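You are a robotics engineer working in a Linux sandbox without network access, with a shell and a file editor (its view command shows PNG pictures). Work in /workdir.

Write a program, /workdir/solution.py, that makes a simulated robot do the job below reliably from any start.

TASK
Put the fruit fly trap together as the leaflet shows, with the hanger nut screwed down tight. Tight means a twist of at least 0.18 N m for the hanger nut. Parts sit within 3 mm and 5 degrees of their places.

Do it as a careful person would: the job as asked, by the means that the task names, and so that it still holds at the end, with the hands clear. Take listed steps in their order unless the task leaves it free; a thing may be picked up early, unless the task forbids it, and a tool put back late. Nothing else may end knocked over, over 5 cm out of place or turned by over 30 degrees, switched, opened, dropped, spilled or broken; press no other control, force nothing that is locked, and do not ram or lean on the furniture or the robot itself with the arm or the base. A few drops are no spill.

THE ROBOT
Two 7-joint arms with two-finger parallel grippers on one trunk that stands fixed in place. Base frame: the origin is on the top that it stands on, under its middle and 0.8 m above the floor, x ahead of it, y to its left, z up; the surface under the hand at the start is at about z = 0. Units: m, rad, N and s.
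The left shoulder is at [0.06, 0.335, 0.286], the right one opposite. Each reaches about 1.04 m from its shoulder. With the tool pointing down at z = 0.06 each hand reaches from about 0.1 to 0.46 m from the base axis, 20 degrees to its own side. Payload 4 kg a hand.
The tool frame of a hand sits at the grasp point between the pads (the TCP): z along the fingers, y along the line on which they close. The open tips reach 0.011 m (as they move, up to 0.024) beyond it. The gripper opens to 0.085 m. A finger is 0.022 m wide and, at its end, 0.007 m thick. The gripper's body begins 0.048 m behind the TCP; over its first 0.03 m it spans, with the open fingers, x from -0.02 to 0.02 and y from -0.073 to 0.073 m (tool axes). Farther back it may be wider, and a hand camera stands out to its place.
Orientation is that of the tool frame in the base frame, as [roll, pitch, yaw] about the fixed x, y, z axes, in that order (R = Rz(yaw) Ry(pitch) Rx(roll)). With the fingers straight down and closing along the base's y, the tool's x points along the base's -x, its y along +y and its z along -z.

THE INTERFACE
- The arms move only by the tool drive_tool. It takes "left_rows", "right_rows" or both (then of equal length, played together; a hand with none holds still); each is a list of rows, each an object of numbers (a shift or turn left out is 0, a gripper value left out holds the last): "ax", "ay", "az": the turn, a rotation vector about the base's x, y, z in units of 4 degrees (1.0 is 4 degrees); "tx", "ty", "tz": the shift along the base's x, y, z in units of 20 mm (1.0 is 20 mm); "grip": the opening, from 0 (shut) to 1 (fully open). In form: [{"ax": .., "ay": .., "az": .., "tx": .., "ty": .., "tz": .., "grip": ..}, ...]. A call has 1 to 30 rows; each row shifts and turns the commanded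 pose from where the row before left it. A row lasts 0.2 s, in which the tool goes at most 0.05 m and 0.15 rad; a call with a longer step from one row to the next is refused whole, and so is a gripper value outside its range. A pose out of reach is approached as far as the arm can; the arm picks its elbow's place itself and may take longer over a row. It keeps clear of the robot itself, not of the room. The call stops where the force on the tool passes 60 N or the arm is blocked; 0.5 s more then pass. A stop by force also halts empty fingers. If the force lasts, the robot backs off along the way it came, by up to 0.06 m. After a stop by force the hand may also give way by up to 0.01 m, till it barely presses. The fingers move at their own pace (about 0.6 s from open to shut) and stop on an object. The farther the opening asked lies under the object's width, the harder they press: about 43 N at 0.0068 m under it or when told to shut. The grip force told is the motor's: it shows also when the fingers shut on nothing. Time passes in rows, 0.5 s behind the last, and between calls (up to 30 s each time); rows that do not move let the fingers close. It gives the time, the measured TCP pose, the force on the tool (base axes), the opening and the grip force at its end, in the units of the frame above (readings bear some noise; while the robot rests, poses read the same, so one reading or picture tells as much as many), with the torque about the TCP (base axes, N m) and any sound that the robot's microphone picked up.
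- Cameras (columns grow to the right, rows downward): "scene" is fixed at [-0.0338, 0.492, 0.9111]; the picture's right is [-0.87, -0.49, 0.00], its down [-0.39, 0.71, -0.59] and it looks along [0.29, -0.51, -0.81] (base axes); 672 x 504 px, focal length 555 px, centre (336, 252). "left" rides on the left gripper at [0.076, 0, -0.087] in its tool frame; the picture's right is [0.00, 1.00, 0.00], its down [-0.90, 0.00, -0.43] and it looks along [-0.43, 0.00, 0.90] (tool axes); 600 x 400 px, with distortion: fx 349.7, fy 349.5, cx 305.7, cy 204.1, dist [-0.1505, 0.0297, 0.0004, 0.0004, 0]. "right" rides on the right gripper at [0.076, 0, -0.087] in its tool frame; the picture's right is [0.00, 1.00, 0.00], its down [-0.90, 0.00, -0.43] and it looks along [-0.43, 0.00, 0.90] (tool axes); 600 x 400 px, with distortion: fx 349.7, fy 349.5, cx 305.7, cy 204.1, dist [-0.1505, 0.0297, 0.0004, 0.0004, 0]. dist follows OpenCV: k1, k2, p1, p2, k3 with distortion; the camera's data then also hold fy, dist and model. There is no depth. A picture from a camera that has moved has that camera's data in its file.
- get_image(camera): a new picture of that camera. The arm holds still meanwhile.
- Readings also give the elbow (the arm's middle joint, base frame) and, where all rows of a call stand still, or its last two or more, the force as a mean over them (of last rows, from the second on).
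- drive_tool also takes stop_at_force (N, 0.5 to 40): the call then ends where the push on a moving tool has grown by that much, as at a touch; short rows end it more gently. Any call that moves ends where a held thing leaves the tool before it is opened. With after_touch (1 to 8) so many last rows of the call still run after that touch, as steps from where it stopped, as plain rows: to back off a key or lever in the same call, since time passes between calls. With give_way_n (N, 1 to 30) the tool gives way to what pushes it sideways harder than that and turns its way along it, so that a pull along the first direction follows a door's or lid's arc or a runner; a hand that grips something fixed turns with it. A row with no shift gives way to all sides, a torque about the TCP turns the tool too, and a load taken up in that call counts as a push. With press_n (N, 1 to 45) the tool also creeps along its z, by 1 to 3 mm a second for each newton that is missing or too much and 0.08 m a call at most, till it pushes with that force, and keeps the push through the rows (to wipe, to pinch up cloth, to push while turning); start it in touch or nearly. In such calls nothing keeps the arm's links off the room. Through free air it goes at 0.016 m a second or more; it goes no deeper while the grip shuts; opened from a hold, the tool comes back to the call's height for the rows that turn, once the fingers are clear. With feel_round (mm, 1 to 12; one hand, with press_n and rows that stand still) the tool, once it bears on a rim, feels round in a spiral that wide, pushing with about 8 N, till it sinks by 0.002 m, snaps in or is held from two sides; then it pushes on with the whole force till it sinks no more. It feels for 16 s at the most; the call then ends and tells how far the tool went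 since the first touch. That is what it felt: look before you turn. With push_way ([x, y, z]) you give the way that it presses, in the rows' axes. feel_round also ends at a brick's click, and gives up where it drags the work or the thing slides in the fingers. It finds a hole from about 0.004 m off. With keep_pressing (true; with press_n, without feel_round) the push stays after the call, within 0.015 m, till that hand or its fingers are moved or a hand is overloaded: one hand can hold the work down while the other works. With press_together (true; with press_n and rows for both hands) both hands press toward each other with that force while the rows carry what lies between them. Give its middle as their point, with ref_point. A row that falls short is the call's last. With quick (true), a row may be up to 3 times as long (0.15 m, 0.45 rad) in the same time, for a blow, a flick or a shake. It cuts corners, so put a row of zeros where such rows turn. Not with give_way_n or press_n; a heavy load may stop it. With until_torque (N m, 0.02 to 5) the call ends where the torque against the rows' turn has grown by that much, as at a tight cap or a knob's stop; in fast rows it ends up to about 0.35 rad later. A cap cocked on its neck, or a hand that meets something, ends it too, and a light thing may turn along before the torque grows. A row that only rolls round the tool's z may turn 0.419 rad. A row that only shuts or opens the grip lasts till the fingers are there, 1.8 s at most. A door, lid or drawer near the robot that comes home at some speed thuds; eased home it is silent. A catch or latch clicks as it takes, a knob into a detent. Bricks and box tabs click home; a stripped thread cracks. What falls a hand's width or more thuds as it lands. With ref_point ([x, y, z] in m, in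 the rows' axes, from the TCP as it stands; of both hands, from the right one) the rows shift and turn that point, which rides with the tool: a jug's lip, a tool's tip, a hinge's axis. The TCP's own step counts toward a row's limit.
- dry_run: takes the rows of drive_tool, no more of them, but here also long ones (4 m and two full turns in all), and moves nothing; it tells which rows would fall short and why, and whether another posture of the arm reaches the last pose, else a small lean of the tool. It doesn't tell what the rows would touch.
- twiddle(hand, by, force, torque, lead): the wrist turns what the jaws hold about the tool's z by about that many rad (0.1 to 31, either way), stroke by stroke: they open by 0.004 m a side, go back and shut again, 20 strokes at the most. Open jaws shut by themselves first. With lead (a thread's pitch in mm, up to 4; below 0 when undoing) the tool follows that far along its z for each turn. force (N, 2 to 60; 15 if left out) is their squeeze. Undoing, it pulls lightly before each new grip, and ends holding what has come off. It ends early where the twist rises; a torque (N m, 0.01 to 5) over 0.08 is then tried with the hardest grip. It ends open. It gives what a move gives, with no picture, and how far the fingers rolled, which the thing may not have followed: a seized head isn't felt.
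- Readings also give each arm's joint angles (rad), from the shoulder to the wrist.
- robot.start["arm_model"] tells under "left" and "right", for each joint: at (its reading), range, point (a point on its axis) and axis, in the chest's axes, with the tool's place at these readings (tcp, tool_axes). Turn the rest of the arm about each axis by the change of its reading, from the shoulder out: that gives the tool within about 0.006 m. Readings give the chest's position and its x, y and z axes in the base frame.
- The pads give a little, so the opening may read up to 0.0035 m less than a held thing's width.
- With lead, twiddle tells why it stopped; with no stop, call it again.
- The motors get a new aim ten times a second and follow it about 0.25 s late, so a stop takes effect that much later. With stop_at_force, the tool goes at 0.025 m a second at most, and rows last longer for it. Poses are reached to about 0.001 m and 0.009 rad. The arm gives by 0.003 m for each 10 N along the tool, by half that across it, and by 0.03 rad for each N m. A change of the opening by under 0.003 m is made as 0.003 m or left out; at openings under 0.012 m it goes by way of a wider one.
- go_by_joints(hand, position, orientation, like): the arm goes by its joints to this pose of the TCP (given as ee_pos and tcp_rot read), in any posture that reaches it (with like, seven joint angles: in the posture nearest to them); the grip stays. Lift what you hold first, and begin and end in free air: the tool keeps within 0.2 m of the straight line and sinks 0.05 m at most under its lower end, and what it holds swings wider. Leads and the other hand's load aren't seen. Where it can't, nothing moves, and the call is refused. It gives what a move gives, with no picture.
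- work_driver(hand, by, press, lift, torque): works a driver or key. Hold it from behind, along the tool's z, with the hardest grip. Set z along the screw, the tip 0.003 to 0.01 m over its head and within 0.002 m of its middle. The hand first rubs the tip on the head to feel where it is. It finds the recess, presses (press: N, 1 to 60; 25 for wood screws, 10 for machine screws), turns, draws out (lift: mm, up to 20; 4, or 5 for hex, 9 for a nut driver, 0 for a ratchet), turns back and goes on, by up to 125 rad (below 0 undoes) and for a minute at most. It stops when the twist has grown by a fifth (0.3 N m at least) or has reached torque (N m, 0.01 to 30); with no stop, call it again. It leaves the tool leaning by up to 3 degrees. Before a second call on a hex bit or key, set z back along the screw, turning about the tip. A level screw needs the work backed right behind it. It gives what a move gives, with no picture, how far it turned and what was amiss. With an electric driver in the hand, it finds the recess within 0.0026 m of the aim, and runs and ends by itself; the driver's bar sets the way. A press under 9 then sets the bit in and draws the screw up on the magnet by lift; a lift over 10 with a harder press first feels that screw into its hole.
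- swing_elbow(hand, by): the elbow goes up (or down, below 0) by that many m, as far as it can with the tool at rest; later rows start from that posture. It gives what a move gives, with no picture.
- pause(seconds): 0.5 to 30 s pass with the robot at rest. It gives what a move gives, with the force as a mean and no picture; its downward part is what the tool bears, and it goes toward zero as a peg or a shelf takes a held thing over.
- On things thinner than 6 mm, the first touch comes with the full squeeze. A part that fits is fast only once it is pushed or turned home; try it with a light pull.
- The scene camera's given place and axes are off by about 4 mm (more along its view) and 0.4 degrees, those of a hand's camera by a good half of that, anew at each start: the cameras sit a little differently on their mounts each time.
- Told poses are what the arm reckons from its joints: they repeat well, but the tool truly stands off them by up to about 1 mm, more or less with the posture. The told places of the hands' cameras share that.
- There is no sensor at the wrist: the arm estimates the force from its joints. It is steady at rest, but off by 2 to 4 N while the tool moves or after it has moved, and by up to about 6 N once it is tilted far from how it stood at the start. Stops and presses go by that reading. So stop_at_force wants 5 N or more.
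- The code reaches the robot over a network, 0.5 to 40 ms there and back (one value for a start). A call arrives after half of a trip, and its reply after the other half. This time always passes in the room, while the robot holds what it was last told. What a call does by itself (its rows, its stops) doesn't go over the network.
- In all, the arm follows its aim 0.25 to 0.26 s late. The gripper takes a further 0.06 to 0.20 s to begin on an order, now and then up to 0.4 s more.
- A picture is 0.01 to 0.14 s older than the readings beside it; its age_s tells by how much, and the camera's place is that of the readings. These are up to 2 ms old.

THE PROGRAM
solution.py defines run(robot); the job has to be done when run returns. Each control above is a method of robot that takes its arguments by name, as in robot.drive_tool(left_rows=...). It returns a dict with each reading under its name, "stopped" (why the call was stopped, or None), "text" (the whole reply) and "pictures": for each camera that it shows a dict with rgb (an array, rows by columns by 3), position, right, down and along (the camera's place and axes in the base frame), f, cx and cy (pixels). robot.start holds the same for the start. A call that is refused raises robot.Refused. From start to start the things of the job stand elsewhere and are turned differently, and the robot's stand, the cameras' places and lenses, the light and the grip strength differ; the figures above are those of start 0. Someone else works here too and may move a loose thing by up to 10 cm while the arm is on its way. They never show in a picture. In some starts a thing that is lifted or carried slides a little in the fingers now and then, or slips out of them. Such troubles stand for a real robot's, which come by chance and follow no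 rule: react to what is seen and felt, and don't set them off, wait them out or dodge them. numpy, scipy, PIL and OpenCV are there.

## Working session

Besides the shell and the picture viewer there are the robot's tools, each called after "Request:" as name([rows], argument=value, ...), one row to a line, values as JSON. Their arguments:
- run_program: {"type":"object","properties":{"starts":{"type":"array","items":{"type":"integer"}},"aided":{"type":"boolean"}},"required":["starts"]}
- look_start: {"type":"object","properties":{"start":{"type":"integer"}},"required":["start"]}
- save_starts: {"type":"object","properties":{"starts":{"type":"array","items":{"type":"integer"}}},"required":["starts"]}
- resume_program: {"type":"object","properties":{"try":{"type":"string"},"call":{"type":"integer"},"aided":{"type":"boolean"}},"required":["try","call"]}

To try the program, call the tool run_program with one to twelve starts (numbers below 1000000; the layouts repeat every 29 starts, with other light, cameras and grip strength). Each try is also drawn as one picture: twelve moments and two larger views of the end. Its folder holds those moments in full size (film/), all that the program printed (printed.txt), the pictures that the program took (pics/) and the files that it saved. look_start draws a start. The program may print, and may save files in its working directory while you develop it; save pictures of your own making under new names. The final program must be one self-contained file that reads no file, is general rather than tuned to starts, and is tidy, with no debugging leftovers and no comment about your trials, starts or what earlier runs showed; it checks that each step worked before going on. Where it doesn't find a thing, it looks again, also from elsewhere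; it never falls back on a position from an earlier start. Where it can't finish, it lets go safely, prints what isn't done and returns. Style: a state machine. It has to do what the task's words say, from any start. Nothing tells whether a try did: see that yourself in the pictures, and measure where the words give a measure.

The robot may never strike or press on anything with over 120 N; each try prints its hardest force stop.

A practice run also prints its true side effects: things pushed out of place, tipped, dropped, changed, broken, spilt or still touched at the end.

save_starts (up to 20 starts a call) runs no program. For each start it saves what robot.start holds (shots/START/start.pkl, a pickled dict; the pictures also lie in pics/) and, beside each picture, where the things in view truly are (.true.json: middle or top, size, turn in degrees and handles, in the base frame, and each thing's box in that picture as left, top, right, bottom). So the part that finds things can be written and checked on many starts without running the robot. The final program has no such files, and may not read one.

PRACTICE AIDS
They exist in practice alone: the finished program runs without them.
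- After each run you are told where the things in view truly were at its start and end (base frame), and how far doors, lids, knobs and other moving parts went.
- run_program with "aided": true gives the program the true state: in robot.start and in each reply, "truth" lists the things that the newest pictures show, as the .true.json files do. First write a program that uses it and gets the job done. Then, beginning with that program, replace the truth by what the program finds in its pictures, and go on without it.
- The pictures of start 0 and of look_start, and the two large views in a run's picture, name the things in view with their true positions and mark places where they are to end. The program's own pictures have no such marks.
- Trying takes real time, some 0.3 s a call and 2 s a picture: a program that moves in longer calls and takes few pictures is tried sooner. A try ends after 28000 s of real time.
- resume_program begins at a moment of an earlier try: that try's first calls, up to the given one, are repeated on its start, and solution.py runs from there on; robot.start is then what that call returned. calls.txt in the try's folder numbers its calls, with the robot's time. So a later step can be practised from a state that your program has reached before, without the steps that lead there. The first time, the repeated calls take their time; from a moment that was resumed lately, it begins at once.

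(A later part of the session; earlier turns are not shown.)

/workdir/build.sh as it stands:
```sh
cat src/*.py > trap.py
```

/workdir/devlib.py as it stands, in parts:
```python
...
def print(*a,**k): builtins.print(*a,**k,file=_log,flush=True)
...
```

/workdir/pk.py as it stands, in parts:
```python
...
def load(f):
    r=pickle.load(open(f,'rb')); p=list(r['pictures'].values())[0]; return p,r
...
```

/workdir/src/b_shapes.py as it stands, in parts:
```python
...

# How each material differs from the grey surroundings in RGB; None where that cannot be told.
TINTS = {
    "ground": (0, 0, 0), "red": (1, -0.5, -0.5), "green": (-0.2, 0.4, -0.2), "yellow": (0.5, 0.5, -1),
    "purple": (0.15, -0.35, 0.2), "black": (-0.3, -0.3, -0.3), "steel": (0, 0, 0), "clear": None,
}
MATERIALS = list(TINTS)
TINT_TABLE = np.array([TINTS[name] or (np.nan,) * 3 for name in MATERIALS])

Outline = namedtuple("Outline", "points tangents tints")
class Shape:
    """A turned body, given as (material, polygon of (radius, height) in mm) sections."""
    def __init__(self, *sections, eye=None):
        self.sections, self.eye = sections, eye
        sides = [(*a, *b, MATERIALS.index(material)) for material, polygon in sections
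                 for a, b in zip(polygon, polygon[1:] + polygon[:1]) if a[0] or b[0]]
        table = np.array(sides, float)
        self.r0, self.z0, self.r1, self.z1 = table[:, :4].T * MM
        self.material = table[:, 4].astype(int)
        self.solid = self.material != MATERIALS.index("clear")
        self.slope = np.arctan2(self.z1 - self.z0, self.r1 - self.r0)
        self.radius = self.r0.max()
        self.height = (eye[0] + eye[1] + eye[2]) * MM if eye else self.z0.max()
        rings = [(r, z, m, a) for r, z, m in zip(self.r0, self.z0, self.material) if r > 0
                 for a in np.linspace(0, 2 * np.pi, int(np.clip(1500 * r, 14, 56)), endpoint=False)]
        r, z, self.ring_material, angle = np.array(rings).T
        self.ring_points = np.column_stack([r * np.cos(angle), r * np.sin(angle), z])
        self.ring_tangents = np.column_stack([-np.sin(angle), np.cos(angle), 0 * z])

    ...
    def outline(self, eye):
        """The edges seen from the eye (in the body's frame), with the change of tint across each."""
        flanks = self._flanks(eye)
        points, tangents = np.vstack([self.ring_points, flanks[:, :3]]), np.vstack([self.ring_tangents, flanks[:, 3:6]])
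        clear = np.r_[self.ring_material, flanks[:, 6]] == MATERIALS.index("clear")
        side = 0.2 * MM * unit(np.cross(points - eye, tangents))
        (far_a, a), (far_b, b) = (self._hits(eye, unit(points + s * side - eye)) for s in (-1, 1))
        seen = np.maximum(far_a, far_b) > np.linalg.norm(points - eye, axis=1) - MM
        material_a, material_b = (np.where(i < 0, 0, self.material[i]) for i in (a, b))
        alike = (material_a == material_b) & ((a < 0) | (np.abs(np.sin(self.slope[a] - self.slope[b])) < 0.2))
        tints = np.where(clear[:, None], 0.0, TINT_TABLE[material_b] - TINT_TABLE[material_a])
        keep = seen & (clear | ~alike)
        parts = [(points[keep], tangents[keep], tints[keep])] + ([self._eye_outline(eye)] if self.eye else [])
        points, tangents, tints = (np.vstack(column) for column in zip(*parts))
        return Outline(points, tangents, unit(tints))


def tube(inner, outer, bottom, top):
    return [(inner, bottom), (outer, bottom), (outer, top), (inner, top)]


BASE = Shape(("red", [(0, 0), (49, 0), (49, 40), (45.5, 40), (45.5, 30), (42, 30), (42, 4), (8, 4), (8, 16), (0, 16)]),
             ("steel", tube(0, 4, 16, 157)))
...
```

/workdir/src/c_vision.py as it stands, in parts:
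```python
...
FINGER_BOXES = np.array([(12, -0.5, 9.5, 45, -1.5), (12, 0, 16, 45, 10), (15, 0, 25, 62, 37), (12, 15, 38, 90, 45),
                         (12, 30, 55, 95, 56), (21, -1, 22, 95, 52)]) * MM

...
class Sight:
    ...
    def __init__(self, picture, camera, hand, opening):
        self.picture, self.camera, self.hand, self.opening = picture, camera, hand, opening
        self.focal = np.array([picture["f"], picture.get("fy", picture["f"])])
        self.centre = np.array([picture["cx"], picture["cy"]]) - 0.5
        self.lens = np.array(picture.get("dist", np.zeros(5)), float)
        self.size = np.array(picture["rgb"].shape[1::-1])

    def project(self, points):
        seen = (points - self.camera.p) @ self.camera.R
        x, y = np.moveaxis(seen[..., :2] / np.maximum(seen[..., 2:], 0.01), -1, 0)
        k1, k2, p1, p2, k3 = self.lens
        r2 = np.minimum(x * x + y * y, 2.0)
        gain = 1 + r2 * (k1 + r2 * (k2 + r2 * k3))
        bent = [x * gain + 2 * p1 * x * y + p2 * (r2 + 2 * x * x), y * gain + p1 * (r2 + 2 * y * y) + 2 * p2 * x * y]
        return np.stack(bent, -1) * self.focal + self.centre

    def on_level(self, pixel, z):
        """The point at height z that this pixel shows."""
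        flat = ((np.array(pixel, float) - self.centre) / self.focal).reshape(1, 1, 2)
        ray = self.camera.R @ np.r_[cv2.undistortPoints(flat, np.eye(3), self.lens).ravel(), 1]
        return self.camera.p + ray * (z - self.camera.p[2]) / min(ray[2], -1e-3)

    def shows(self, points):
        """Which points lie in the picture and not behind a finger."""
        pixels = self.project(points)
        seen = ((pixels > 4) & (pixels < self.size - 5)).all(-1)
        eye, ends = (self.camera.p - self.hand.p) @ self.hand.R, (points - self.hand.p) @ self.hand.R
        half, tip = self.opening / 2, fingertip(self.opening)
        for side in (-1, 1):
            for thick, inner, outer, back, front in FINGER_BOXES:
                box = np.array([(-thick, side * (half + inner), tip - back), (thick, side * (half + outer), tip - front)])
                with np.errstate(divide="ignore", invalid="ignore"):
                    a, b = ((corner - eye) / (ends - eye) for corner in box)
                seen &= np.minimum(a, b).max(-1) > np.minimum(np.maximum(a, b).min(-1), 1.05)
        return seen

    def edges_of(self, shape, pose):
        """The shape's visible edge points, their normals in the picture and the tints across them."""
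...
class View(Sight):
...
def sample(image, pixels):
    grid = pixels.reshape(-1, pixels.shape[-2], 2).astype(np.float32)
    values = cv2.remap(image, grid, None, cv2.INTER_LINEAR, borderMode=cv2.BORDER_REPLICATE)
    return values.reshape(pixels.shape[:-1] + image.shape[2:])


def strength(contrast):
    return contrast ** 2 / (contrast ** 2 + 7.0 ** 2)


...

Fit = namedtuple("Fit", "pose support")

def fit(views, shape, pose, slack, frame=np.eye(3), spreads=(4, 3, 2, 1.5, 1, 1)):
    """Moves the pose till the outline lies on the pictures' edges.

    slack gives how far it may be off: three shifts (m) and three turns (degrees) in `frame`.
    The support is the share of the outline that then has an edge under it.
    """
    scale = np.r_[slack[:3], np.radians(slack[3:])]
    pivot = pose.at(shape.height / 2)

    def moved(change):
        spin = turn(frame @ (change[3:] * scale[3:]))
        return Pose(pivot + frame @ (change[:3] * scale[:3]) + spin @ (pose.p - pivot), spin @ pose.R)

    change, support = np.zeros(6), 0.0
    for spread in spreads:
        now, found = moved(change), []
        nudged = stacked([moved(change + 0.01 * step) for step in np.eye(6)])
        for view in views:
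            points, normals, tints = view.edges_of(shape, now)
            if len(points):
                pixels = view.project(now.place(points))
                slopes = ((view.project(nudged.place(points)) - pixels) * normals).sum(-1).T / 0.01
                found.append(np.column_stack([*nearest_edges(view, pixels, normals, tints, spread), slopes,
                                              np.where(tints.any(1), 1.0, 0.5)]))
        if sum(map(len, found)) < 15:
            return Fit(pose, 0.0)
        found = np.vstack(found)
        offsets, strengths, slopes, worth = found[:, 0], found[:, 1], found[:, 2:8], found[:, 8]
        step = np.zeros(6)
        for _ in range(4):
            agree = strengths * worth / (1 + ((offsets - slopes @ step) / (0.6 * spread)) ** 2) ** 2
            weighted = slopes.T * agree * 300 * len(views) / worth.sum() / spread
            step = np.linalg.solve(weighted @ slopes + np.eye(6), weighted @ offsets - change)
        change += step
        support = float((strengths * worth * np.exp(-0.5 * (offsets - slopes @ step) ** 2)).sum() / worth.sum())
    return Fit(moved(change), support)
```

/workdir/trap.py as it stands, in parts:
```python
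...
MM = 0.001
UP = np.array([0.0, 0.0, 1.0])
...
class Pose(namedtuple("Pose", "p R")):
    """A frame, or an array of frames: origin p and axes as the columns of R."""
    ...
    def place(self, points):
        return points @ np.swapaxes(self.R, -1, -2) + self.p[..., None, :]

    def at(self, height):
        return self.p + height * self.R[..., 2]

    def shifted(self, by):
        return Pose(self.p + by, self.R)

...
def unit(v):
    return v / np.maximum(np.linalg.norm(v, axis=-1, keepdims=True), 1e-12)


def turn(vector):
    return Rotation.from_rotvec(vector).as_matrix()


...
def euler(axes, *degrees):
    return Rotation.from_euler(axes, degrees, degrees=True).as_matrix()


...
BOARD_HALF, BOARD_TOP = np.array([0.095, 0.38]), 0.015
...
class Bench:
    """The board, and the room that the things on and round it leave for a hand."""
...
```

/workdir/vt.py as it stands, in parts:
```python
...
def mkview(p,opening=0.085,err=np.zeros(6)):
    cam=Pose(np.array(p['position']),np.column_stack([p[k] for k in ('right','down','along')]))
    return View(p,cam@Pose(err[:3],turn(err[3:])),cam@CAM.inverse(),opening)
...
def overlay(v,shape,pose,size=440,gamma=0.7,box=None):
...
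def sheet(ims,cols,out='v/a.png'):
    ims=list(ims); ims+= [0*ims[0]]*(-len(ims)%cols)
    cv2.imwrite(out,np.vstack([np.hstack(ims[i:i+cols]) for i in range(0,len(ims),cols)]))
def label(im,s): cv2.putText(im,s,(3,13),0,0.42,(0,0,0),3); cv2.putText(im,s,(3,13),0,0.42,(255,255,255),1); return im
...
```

View /workdir/v/b.png

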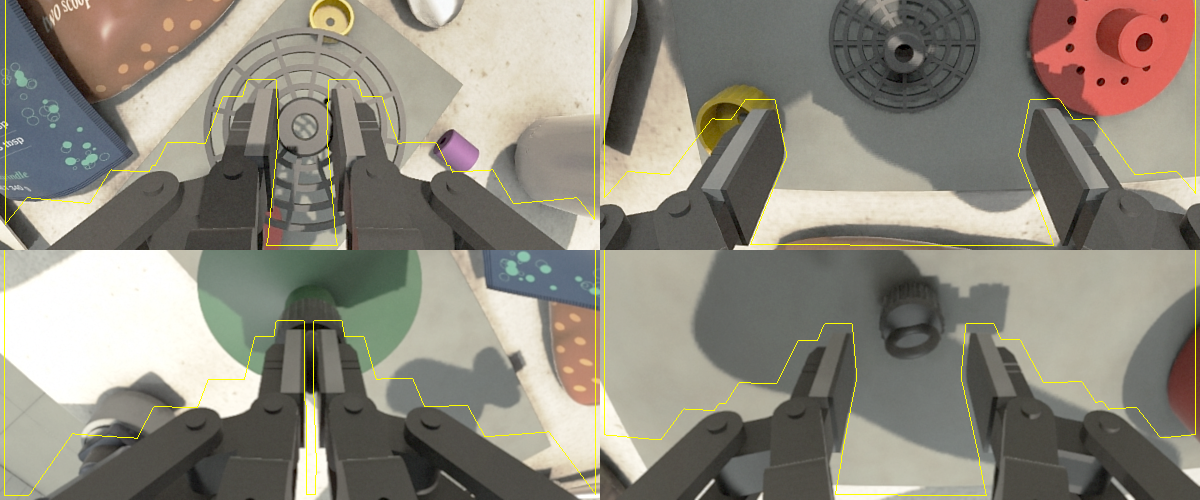

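```bash
cd /workdir; python3 - <<'E'
s=open('src/b_shapes.py').read()
s=s[:s.index('BASE = Shape(')]+'''# A way to hold a part: the hand's lean from the part's axis (degrees), the height on the part and
# the distance from its axis of the point held, and how far behind the fingertips that point lies.
Grip = namedtuple("Grip", "lean height aside depth width")

# seat: the height of its foot above the base's when it is in place.  cue: how it shows from above.
# tilts: how it may come to rest.  grips: those with which it can go onto the rod.
# float_: how far above its seat it is let go, where the hand cannot follow it all the way.
Part = namedtuple("Part", "name shape seat cue tilts grips two_ended float_", defaults=(False, 0.0))
Cue = namedtuple("Cue", "kind level inner outer")


def grips(leans, *millimetres):
    return tuple(Grip(lean, *np.array(millimetres) * MM) for lean in leans)


BASE = Part("base", Shape(("red", [(0, 0), (48.9, 0), (48.9, 35.5), (46.3, 35.5), (46.3, 29.5), (42.3, 29.5),
                                   (41, 3), (9, 3), (9, 16), (0, 16)]), ("steel", tube(0, 3.7, 16, 157))),
            0.0, Cue("red", 0.025, 0, 0.049), (0,), ())
STRAINER = Part("strainer disc", Shape(("grid", tube(4.3, 10.3, 0, 24)),
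                                       *(("grid", tube(r - 1.3, r + 1.3, 0, 2.6)) for r in (16.2, 23.6, 31.1, 38.7))),
                0.016, Cue("rings", 0.002, 0.013, 0.041), (0, 14), grips((37, 46), 21, 0, 10, 20.5), float_=0.004)
HOLDER = Part("lure holder", Shape(("yellow", [(4.4, 0), (20.7, 0), (20.7, 20), (17.8, 20), (17.8, 2.8), (4.4, 2.8)])),
              0.040, Cue("yellow", 0.012, 0, 0.021), (0, 35, 90, 145, 180), grips((37, 46, 55), 16, 0, 9, 42))
RING = Part("lure ring", Shape(("purple", tube(4.3, 14.7, 0, 32))),
            0.043, Cue("purple", 0.018, 0, 0.017), (0, 45, 90), grips((37, 46, 55), 27, 0, 8, 29.5), True, 0.007)
SLEEVE = Part("sleeve", Shape(("clear", tube(41.8, 44.4, 0, 68))),
              0.030, Cue("rings", 0.068, 0.040, 0.046), (0, 10), grips((22,), 58, 43.6, 9, 4.5)
              + grips((22,), 58, -43.6, 9, 4.5), True)
PLATE = Part("entry plate", Shape(("red", [(4.3, 0), (41, 0), (41, 7.5), (48, 7.5), (48, 9), (12.6, 9), (12.6, 32),
                                           (4.3, 32)])),
             0.092, Cue("red", 0.010, 0, 0.048), (0, 12), grips((37, 46), 28, 0, 10, 25))
SHIELD = Part("rain shield", Shape(("green", [(4.3, 14), (55, 0), (57.8, 0), (57.8, 2.2), (11.6, 16.2), (11.6, 36),
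                                              (4.3, 36)])),
              0.110, Cue("green", 0.008, 0, 0.058), (0, 10), grips((37, 46), 33, 0, 10, 24.5))
NUT = Part("hanger nut", Shape(("black", [(4, 0), (13.7, 0), (13.7, 18), (0, 18), (0, 12), (4, 12)]),
                               eye=(26, 8.5, 2.3)),
           0.146, Cue("dark", 0.014, 0, 0.016), (0, 90), grips((0,), 27, 0, 8, 4.8))
ORDER = (STRAINER, HOLDER, RING, SLEEVE, PLATE, SHIELD, NUT)


'''
s=s.replace('''"black": (-0.3, -0.3, -0.3), "steel": (0, 0, 0), "clear": None,''','''"black": (-0.3, -0.3, -0.3), "steel": (0, 0, 0), "grid": (0, 0, 0), "clear": (0, 0, 0),''')
s=s.replace("; None where that cannot be told.",": not at all where that depends on the light.")
s=s.replace("np.array([TINTS[name] or (np.nan,) * 3 for name in MATERIALS])","np.array(list(TINTS.values()))")
s=s.replace('''        self.solid = self.material''','''        self.material[(self.material == MATERIALS.index("grid")) & (self.r0 == self.r1)] = MATERIALS.index("black")
        self.solid = self.material''')
s=s.replace('''        return Outline(points, tangents, unit(tints))''','''        return Outline(points, tangents, unit(tints))''')
open('src/b_shapes.py','w').write(s)
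s=open('src/c_vision.py').read()
s=s.replace("(12, 30, 55, 95, 56)","(12, 30, 58, 95, 52)")
s=s.replace('Fit = namedtuple("Fit", "pose support")','Fit = namedtuple("Fit", "pose support evidence")')
s=s.replace("return Fit(pose, 0.0)","return Fit(pose, 0.0, -np.inf)")
s=s.replace("    change, support = np.zeros(6), 0.0\n","    change = np.zeros(6)\n")
s=s.replace('''        support = float((strengths * worth * np.exp(-0.5 * (offsets - slopes @ step) ** 2)).sum() / worth.sum())
    return Fit(moved(change), support)
''','''    backed = strengths * np.exp(-0.5 * (offsets - slopes @ step) ** 2)
    return Fit(moved(change), np.average(backed, weights=worth), worth @ (backed - 0.3))
''')
s=s.replace("    The support is the share of the outline that then has an edge under it.\n","    The support is the share of the outline that then has an edge under it; the evidence also\n    grows with the outline's length.\n")
s=s.replace('''        self.size = np.array(picture["rgb"].shape[1::-1])
''','''        self.size = np.array(picture["rgb"].shape[1::-1])
        self.hidden = np.zeros(self.size[::-1], np.uint8)

    def hide(self, shape, pose):
        """Leaves out the part of the picture that this thing covers."""
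        hull = cv2.convexHull(self.project(pose.place(shape.ring_points)).astype(np.int32))
        cv2.fillConvexPoly(self.hidden, hull, 1)
        cv2.polylines(self.hidden, [hull], True, 1, 12)
        return self
''')
s=s.replace("seen = ((pixels > 4) & (pixels < self.size - 5)).all(-1)","seen = ((pixels > 4) & (pixels < self.size - 5)).all(-1) & (sample(self.hidden, pixels) == 0)")
old=s[s.index("    def on_level"):s.index("    def shows")]
s=s.replace(old,"")
open('src/c_vision.py','w').write(s)
s=open('vt.py').read()
s=s[:s.index("SH={")]+'''PT={'trap base':BASE,'strainer disc':STRAINER,'lure holder':HOLDER,'lure ring':RING,'trap sleeve':SLEEVE,'entry plate':PLATE,'rain shield':SHIELD,'hanger nut':NUT}
SH={k:p.shape for k,p in PT.items()}
'''
open('vt.py','w').write(s)
E
cat > src/d_find.py <<'E'
# ---------------------------------------------------------------- finding

CELL = 0.0015


def shift_grid(across, step, axes=np.eye(3)[:2]):
    line = np.arange(-math.ceil(across / step), math.ceil(across / step) + 1) * step
    return np.stack(np.meshgrid(line, line), -1).reshape(-1, 2) @ axes


def scan(view, shape, pose, across, axes=np.eye(3)[:2]):
    """The best of the places near this pose, the turn left as it is."""
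    points, normals, tints = view.edges_of(shape, pose)
    if len(points) < 15:
        return Fit(pose, 0.0, -np.inf)
    thinned = slice(None, None, len(points) // 200 + 1)
    shifts = shift_grid(across, 2.2 * np.linalg.norm(pose.p - view.camera.p) / view.focal[0], axes)
    pixels = view.project(pose.place(points[thinned]) + shifts[:, None])
    contrast = view.contrast(pixels, normals[thinned], tints[thinned], 1.5)
    support = np.average(strength(contrast / 2), 1, np.where(tints[thinned].any(1), 1.0, 0.5))
    return Fit(pose.shifted(shifts[support.argmax()]), support.max(), len(points) * (support.max() - 0.3))


def ring_kernel(inner, outer):
    reach = math.ceil(outer / CELL)
    x, y = np.mgrid[-reach:reach + 1, -reach:reach + 1] * CELL
    ring = (np.hypot(x, y) >= inner) & (np.hypot(x, y) <= outer)
    return (ring / ring.sum()).astype(np.float32), np.arctan2(y, x).astype(np.float32)


def cue_map(rgb, seen, cue):
    """How much each cell of a picture from straight above looks like the middle of a part."""
    grey = rgb.mean(2)
    if cue.kind == "rings":
        dx, dy = (cv2.Sobel(grey, cv2.CV_32F, *order, scale=0.25) for order in ((0, 1), (1, 0)))
        edge, way = strength(np.hypot(dx, dy)) * seen, 2 * np.arctan2(dy, dx)
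        ring, bearing = ring_kernel(cue.inner, cue.outer)
        return 2 * sum(cv2.filter2D(edge * wave(way), -1, ring * wave(2 * bearing)) for wave in (np.cos, np.sin))
    if cue.kind == "dark":
        level = np.log(grey + 10)
        disc = (ring_kernel(0, 1.5 * cue.outer)[0] > 0).astype(np.uint8)
        likely = np.clip(cv2.morphologyEx(level, cv2.MORPH_BLACKHAT, disc) / 0.7, 0, 1.3)
    else:
        chroma = rgb - grey[..., None]
        hue = unit(chroma) @ unit(np.array(TINTS[cue.kind]) - np.mean(TINTS[cue.kind]))
        likely = np.clip((hue - 0.75) / 0.15, 0, 1) * np.clip(np.linalg.norm(chroma, axis=2) / (grey + 30) / 0.12 - 0.5, 0, 1)
    return cv2.GaussianBlur((likely * seen).astype(np.float32), (0, 0), 0.5 * cue.outer / CELL)


def likely_places(view, cue, low, high):
    """Up to three places between these corners where the cue is strongest."""
    xs, ys = (np.arange(a - 0.04, b + 0.04, CELL) for a, b in zip(low, high))
    cells = np.stack(np.meshgrid(xs, ys, [BOARD_TOP + cue.level], indexing="ij"), -1)[:, :, 0]
    seen = cv2.resize(view.shows(cells[::3, ::3]).astype(np.float32), cells.shape[1::-1])
    heat = cue_map(sample(view.smooth, view.project(cells)), seen, cue)
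    peaks = (heat == cv2.dilate(heat, np.ones((15, 15)))) & (heat > 0.2)
    peaks &= ((cells[..., :2] > low) & (cells[..., :2] < high)).all(-1)
    order = np.argsort(-heat[peaks])[:3]
    return cells[peaks][order[heat[peaks][order] > 0.5 * heat[peaks].max(initial=0)]]


def resting(shape, axes, xy, level):
    """The pose in which a shape with these axes rests on the level, its middle over xy."""
    middle = axes[:, 2] * shape.height / 2
    return Pose(np.r_[xy[:2] - middle[:2], level - (shape.ring_points @ axes[2]).min()], axes)


def resting_axes(part):
    """The ways in which a part may lie about."""
    for tilt in part.tilts:
        ends = 180 if part.two_ended and tilt == 90 else 360
        for bearing in range(0, ends, 20 if tilt == 90 else 45) if tilt % 180 else (0,):
            for spin in range(0, 180, 60 if tilt else 30) if part.shape.eye else (0,):
                yield euler("ZYZ", bearing, tilt, spin)


def measure(views, part, pose, bench):
    """Fits a part freely, and again on its foot or flank where it turns out to rest like that."""
    spin = 20 if part.shape.eye else 0.01
    tilt = 8 if len(part.tilts) > 1 else 0.3
    free = fit(views, part.shape, pose, (0.004, 0.004, 0.004, tilt, tilt, spin), pose.R)
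    middle, now = free.pose.at(part.shape.height / 2), free.pose.tilt()
    rest = 90 * round(now / 90)
    hinge = unit(np.cross(UP, free.pose.R[:, 2]))
    rested = resting(part.shape, turn(hinge * math.radians(rest - now)) @ free.pose.R, middle, bench.level(middle))
    if abs(rest - now) > 14 or abs(rested.at(part.shape.height / 2)[2] - middle[2]) > 0.01:
        return free
    if rest == 90:
        frame = np.column_stack([rested.R[:, 2], np.cross(UP, rested.R[:, 2]), UP])
        flat = fit(views, part.shape, rested, (0.004, 0.004, 0.0007, spin, 0.5, 8), frame)
    else:
        flat = fit(views, part.shape, rested, (0.004, 0.004, 0.0007, 0.3, 0.3, spin))
    return flat if flat.support > 0.9 * free.support else free


def examine(view, part, place, bench):
    """The best account of the part at about this place, however it may lie."""
    tried = []
    for axes in resting_axes(part):
        pose = resting(part.shape, axes, place, bench.level(place))
        ray = place - view.camera.p
        slip = ray * (pose.at(part.cue.level)[2] - place[2]) / ray[2]
        tried.append(scan(view, part.shape, pose.shifted(slip * (1, 1, 0)), 0.007 + 0.15 * part.shape.radius))
    chosen = [tried[0]] + sorted(tried[1:], key=lambda found: -found.support)[:4]
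    fits = [measure([view], part, found.pose, bench) for found in chosen]
    return max(fits, key=lambda found: found.evidence * (1.15 if found.pose.tilt() < 2 else 1))


def search(view, part, bench, low, high):
    """The best account of the part anywhere between these corners."""
    fits = [examine(view, part, place, bench) for place in likely_places(view, part.cue, low, high)]
    return max(fits, key=lambda found: found.support, default=Fit(None, 0.0, -np.inf))


E
sh build.sh; cat > t6.py <<'E'
from vt import *
import time,sys
res={}; bad=[]
for s in range(int(sys.argv[1]),int(sys.argv[2])):
    st=pickle.load(open(f'shots/{s}/start.pkl','rb')); T={}
    for f in glob.glob(f'shots/{s}/pics/*.true.json'):
        d=json.load(open(f)); d=d if isinstance(d,list) else d.get('things',d); T.update({t['name']:t for t in d})
    b=Bench(); b.board=np.array(T['trap base']['centre'][:2])
    for cam in ('left','right'):
        v=mkview(st['pictures'][cam])
        for n,p in PT.items():
            t0=time.time(); r=search(v,p,b,np.array([.07,b.board[1]-.5]),b.board+[.095,.5]); dt=time.time()-t0
            c=np.array(T[n]['centre']) if n in T else None
            vis=0 if c is None else v.shows(c*[1,1,0]+[0,0,min(c[2],.04)]+p.shape.radius*np.array([[1,0,0],[-1,0,0],[0,1,0],[0,-1,0]])).mean()
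            e=99 if r.pose is None or c is None else np.linalg.norm(r.pose.at(p.shape.height/2)-c)*1e3
            tl=0 if r.pose is None else r.pose.tilt(); te=abs(min(tl,180-tl) -T[n]['tilt']) if p.two_ended and n in T else abs(tl-T[n]['tilt']) if n in T else 0
            ok=e<9 and te<15
            res.setdefault(n,[]).append((s,cam,vis,ok,r.support,r.evidence,e,te,dt))
            if (vis==1 and not ok) or (not ok and r.support>.5 and e>20):
                if r.pose is not None: bad.append(label(overlay(v,p.shape,r.pose,200),f'{s}{cam[0]} {n.split()[1]} {r.support:.2f} e{e:.0f} t{tl:.0f} v{vis}'))
for n,r in res.items():
    print(n,'dt %.1f'%np.mean([x[-1] for x in r]),'visible',sum(x[2]==1 for x in r),'ok',sum(x[2]==1 and x[3] for x in r))
    print('  true ',np.round(sorted(x[4] for x in r if x[3]),2)[:14]); print('  false',np.round(sorted(x[4] for x in r if x[6]>20),2)[::-1][:10])
if bad: sheet(bad[:48],8,'v/c%s.png'%sys.argv[1])
E
(python3 t6.py 0 15 > /tmp/o1 & python3 t6.py 15 29 > /tmp/o2; wait); cat /tmp/o1 /tmp/o2
```

```text
trap base dt 0.2 visible 0 ok 0
  true  [0.26 0.38 0.39 0.63 0.67 0.69 0.69 0.71 0.72 0.73]
  false [0.19 0.17 0.15 0.13 0.13 0.13 0.12 0.   0.   0.  ]
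strainer disc dt 1.1 visible 2 ok 2
  true  [0.37 0.4  0.41 0.54 0.55]
  false [0.36 0.34 0.33 0.31 0.31 0.31 0.29 0.28 0.28 0.26]
lure holder dt 0.1 visible 4 ok 4
  true  [0.67 0.7  0.72 0.72 0.72 0.74 0.76 0.76 0.79 0.79 0.87]
  false [0. 0. 0. 0. 0. 0. 0. 0. 0. 0.]
lure ring dt 0.1 visible 0 ok 0
  true  []
  false [0. 0. 0. 0. 0. 0. 0. 0. 0. 0.]
trap sleeve dt 0.8 visible 0 ok 0
  true  [0.72 0.75]
  false [0.68 0.65 0.63 0.58 0.52 0.52 0.51 0.51 0.5  0.5 ]
entry plate dt 0.3 visible 0 ok 0
  true  [0.76 0.78 0.86 0.93 0.93 0.95 0.95]
  false [0.88 0.81 0.79 0.77 0.34 0.29 0.28 0.24 0.22 0.2 ]
rain shield dt 0.2 visible 0 ok 0
  true  [0.49 0.55 0.56]
  false [0.11 0.1  0.1  0.1  0.1  0.09 0.08 0.08 0.   0.  ]
hanger nut dt 0.8 visible 3 ok 2
  true  [0.74 0.78]
  false [0.71 0.66 0.62 0.62 0.58 0.57 0.55 0.55 0.53 0.53]Traceback (most recent call last):
  File "/workdir/t6.py", line 8, in <module>
    b=Bench(); b.board=np.array(T['trap base']['centre'][:2])
                                ~^^^^^^^^^^^^^
KeyError: 'trap base'
```

```bash
cd /workdir && ls && wc -l src/*.py && cat build.sh
```

```text
__pycache__
build.sh
bundle.pkl
devlib.py
kin.py
mont.py
pics
pk.py
runs
shots
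solution.py
src
start0
t1.py
t2.py
t3.py
t4.py
t5.py
t6.py
tab.py
trap.py
v
vt.py
   84 src/a_geometry.py
  146 src/b_shapes.py
  143 src/c_vision.py
  114 src/d_find.py
  164 src/e_arm.py
   75 src/f_bench.py
  726 total
cat src/*.py > trap.py
```

```bash
cd /workdir && cat src/a_geometry.py src/b_shapes.py
```

```text
"""Assembles the fruit fly trap: threads its parts onto the base's rod and screws the nut tight.

The parts are turned bodies, so each is found and measured by fitting the outline of its profile
to the edges in the hand cameras' pictures. Grips and arm postures are chosen by reach and
clearance. A state machine takes one part after the other and checks every step.
"""
import math
from collections import namedtuple

import cv2
import numpy as np
from scipy.spatial import cKDTree
from scipy.spatial.transform import Rotation

MM = 0.001
UP = np.array([0.0, 0.0, 1.0])


# ---------------------------------------------------------------- geometry

class Pose(namedtuple("Pose", "p R")):
    """A frame, or an array of frames: origin p and axes as the columns of R."""

    def __matmul__(self, other):
        return Pose(self.p + (self.R @ other.p[..., None])[..., 0], self.R @ other.R)

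    def inverse(self):
        back = np.swapaxes(self.R, -1, -2)
        return Pose(-(back @ self.p[..., None])[..., 0], back)

    def place(self, points):
        return points @ np.swapaxes(self.R, -1, -2) + self.p[..., None, :]

    def at(self, height):
        return self.p + height * self.R[..., 2]

    def shifted(self, by):
        return Pose(self.p + by, self.R)

    def pick(self, index):
        return Pose(self.p[index], self.R[index])

    def tilt(self):
        return math.degrees(math.acos(np.clip(self.R[2, 2], -1, 1)))


def stacked(poses):
    return Pose(np.array([pose.p for pose in poses]), np.array([pose.R for pose in poses]))


def unit(v):
    return v / np.maximum(np.linalg.norm(v, axis=-1, keepdims=True), 1e-12)


def turn(vector):
    return Rotation.from_rotvec(vector).as_matrix()


def turn_between(start, end):
    return Rotation.from_matrix(end @ np.swapaxes(start, -1, -2)).as_rotvec()


def euler(axes, *degrees):
    return Rotation.from_euler(axes, degrees, degrees=True).as_matrix()


def hand_axes(heading, lean):
    """Tool axes with the fingers down, leaning by `lean` degrees toward the camera's side."""
    return euler("ZYX", heading, -lean, 180)


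def heading_of(axes):
    return math.degrees(math.atan2(axes[0, 1], -axes[1, 1]))


def wrapped(degrees):
    return (degrees + 180) % 360 - 180


def fingertip(opening):
    """How far the fingertips reach beyond the TCP at this opening."""
    return math.sqrt(0.0572 ** 2 - (0.0371 - (0.085 - max(opening, 0.011)) / 2) ** 2) - 0.0326


# ---------------------------------------------------------------- the parts

# How each material differs from the grey surroundings in RGB: not at all where that depends on the light.
TINTS = {
    "ground": (0, 0, 0), "red": (1, -0.5, -0.5), "green": (-0.2, 0.4, -0.2), "yellow": (0.5, 0.5, -1),
    "purple": (0.15, -0.35, 0.2), "black": (-0.3, -0.3, -0.3), "steel": (0, 0, 0), "grid": (0, 0, 0), "clear": (0, 0, 0),
}
MATERIALS = list(TINTS)
TINT_TABLE = np.array(list(TINTS.values()))

Outline = namedtuple("Outline", "points tangents tints")


class Shape:
    """A turned body, given as (material, polygon of (radius, height) in mm) sections."""

    def __init__(self, *sections, eye=None):
        self.sections, self.eye = sections, eye
        sides = [(*a, *b, MATERIALS.index(material)) for material, polygon in sections
                 for a, b in zip(polygon, polygon[1:] + polygon[:1]) if a[0] or b[0]]
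        table = np.array(sides, float)
        self.r0, self.z0, self.r1, self.z1 = table[:, :4].T * MM
        self.material = table[:, 4].astype(int)
        self.material[(self.material == MATERIALS.index("grid")) & (self.r0 == self.r1)] = MATERIALS.index("black")
        self.solid = self.material != MATERIALS.index("clear")
        self.slope = np.arctan2(self.z1 - self.z0, self.r1 - self.r0)
        self.radius = self.r0.max()
        self.height = (eye[0] + eye[1] + eye[2]) * MM if eye else self.z0.max()
        rings = [(r, z, m, a) for r, z, m in zip(self.r0, self.z0, self.material) if r > 0
                 for a in np.linspace(0, 2 * np.pi, int(np.clip(1500 * r, 14, 56)), endpoint=False)]
        r, z, self.ring_material, angle = np.array(rings).T
        self.ring_points = np.column_stack([r * np.cos(angle), r * np.sin(angle), z])
        self.ring_tangents = np.column_stack([-np.sin(angle), np.cos(angle), 0 * z])

    def raised(self, height):
        return [(material, [(r, z + height / MM) for r, z in polygon]) for material, polygon in self.sections]

    def _hits(self, eye, rays):
        """For each ray, the distance to the first opaque side and that side's index (-1: none)."""
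        rise = self.z1 - self.z0
        flat = np.abs(rise) < 1e-9
        k = (self.r1 - self.r0) / np.where(flat, 1, rise)
        dx, dy, dz = rays.T[:, :, None]
        r_eye = self.r0 + k * (eye[2] - self.z0)
        a = dx * dx + dy * dy - (k * dz) ** 2
        b = eye[0] * dx + eye[1] * dy - r_eye * k * dz
        c = eye[0] ** 2 + eye[1] ** 2 - r_eye ** 2
        with np.errstate(invalid="ignore", divide="ignore"):
            root = np.sqrt(b * b - a * c)
            t = np.where(flat, (self.z0 - eye[2]) / dz, [(-b - root) / a, (-b + root) / a])
            share = np.where(flat, (np.hypot(eye[0] + t * dx, eye[1] + t * dy) - self.r0) / (self.r1 - self.r0),
                             (eye[2] + t * dz - self.z0) / rise)
            t = np.where((t > 0) & (share >= 0) & (share <= 1) & self.solid, t, np.inf).min(0)
        distance = t.min(1)
        return distance, np.where(np.isfinite(distance), t.argmin(1), -1)

    def _flanks(self, eye):
        """Points on the lines along which the cylinders and cones turn away from the eye."""
        found = [np.empty((0, 7))]
        for r0, z0, r1, z1, material in zip(self.r0, self.z0, self.r1, self.z1, self.material):
            if abs(z1 - z0) < 6 * MM:
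                continue
            cosine = (r0 + (r1 - r0) * (eye[2] - z0) / (z1 - z0)) / max(math.hypot(*eye[:2]), 1e-9)
            if abs(cosine) < 0.97:
                count = int(min(abs(z1 - z0) / (3 * MM), 16) * math.hypot(*unit(eye)[:2])) + 2
                share = (np.arange(count)[:, None] + 0.5) / count
                for angle in math.atan2(eye[1], eye[0]) + np.array([-1, 1]) * math.acos(cosine):
                    a, b = (np.array([r * math.cos(angle), r * math.sin(angle), z]) for r, z in ((r0, z0), (r1, z1)))
                    found.append(np.c_[a + share * (b - a), np.tile([*unit(b - a), material], (count, 1))])
        return np.vstack(found)

    def _eye_outline(self, eye):
        """Both edges of the ring that stands on the nut in its x-z plane."""
        height, radius, wire = np.array(self.eye) * MM
        angle = np.radians(np.arange(-30, 211, 12))
        middle = np.column_stack([radius * np.cos(angle), 0 * angle, height + radius * np.sin(angle)])
        along = np.column_stack([-np.sin(angle), 0 * angle, np.cos(angle)])
        side = unit(np.cross(middle - eye, along))
        points, along = np.vstack([middle - wire * side, middle + wire * side]), np.vstack([along, -along])
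        distance, behind = self._hits(eye, unit(points - eye))
        gaps = np.linalg.norm(np.cross(middle[None] - eye, unit(points - eye)[:, None]), axis=2).min(1)
        seen = (distance > np.linalg.norm(points - eye, axis=1)) & (gaps > 0.8 * wire)
        tints = np.where(behind[:, None] < 0, TINTS["black"], 0.0)
        return points[seen], along[seen], tints[seen]

    def outline(self, eye):
        """The edges seen from the eye (in the body's frame), with the change of tint across each."""
        flanks = self._flanks(eye)
        points, tangents = np.vstack([self.ring_points, flanks[:, :3]]), np.vstack([self.ring_tangents, flanks[:, 3:6]])
        clear = np.r_[self.ring_material, flanks[:, 6]] == MATERIALS.index("clear")
        side = 0.2 * MM * unit(np.cross(points - eye, tangents))
        (far_a, a), (far_b, b) = (self._hits(eye, unit(points + s * side - eye)) for s in (-1, 1))
        seen = np.maximum(far_a, far_b) > np.linalg.norm(points - eye, axis=1) - MM
        material_a, material_b = (np.where(i < 0, 0, self.material[i]) for i in (a, b))
        alike = (material_a == material_b) & ((a < 0) | (np.abs(np.sin(self.slope[a] - self.slope[b])) < 0.2))
        tints = np.where(clear[:, None], 0.0, TINT_TABLE[material_b] - TINT_TABLE[material_a])
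        keep = seen & (clear | ~alike)
        parts = [(points[keep], tangents[keep], tints[keep])] + ([self._eye_outline(eye)] if self.eye else [])
        points, tangents, tints = (np.vstack(column) for column in zip(*parts))
        return Outline(points, tangents, unit(tints))


def tube(inner, outer, bottom, top):
    return [(inner, bottom), (outer, bottom), (outer, top), (inner, top)]


# A way to hold a part: the hand's lean from the part's axis (degrees), the height on the part and
# the distance from its axis of the point held, and how far behind the fingertips that point lies.
Grip = namedtuple("Grip", "lean height aside depth width")

# seat: the height of its foot above the base's when it is in place.  cue: how it shows from above.
# tilts: how it may come to rest.  grips: those with which it can go onto the rod.
# float_: how far above its seat it is let go, where the hand cannot follow it all the way.
Part = namedtuple("Part", "name shape seat cue tilts grips two_ended float_", defaults=(False, 0.0))
Cue = namedtuple("Cue", "kind level inner outer")


def grips(leans, *millimetres):
    return tuple(Grip(lean, *np.array(millimetres) * MM) for lean in leans)


BASE = Part("base", Shape(("red", [(0, 0), (48.9, 0), (48.9, 35.5), (46.3, 35.5), (46.3, 29.5), (42.3, 29.5),
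                                   (41, 3), (9, 3), (9, 16), (0, 16)]), ("steel", tube(0, 3.7, 16, 157))),
            0.0, Cue("red", 0.025, 0, 0.049), (0,), ())
STRAINER = Part("strainer disc", Shape(("grid", tube(4.3, 10.3, 0, 24)),
                                       *(("grid", tube(r - 1.3, r + 1.3, 0, 2.6)) for r in (16.2, 23.6, 31.1, 38.7))),
                0.016, Cue("rings", 0.002, 0.013, 0.041), (0, 14), grips((37, 46), 21, 0, 10, 20.5), float_=0.004)
HOLDER = Part("lure holder", Shape(("yellow", [(4.4, 0), (20.7, 0), (20.7, 20), (17.8, 20), (17.8, 2.8), (4.4, 2.8)])),
              0.040, Cue("yellow", 0.012, 0, 0.021), (0, 35, 90, 145, 180), grips((37, 46, 55), 16, 0, 9, 42))
RING = Part("lure ring", Shape(("purple", tube(4.3, 14.7, 0, 32))),
            0.043, Cue("purple", 0.018, 0, 0.017), (0, 45, 90), grips((37, 46, 55), 27, 0, 8, 29.5), True, 0.007)
SLEEVE = Part("sleeve", Shape(("clear", tube(41.8, 44.4, 0, 68))),
              0.030, Cue("rings", 0.068, 0.040, 0.046), (0, 10), grips((22,), 58, 43.6, 9, 4.5)
              + grips((22,), 58, -43.6, 9, 4.5), True)
PLATE = Part("entry plate", Shape(("red", [(4.3, 0), (41, 0), (41, 7.5), (48, 7.5), (48, 9), (12.6, 9), (12.6, 32),
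                                           (4.3, 32)])),
             0.092, Cue("red", 0.010, 0, 0.048), (0, 12), grips((37, 46), 28, 0, 10, 25))
SHIELD = Part("rain shield", Shape(("green", [(4.3, 14), (55, 0), (57.8, 0), (57.8, 2.2), (11.6, 16.2), (11.6, 36),
                                              (4.3, 36)])),
              0.110, Cue("green", 0.008, 0, 0.058), (0, 10), grips((37, 46), 33, 0, 10, 24.5))
NUT = Part("hanger nut", Shape(("black", [(4, 0), (13.7, 0), (13.7, 18), (0, 18), (0, 12), (4, 12)]),
                               eye=(26, 8.5, 2.3)),
           0.146, Cue("dark", 0.014, 0, 0.016), (0, 90), grips((0,), 27, 0, 8, 4.8))
ORDER = (STRAINER, HOLDER, RING, SLEEVE, PLATE, SHIELD, NUT)
```

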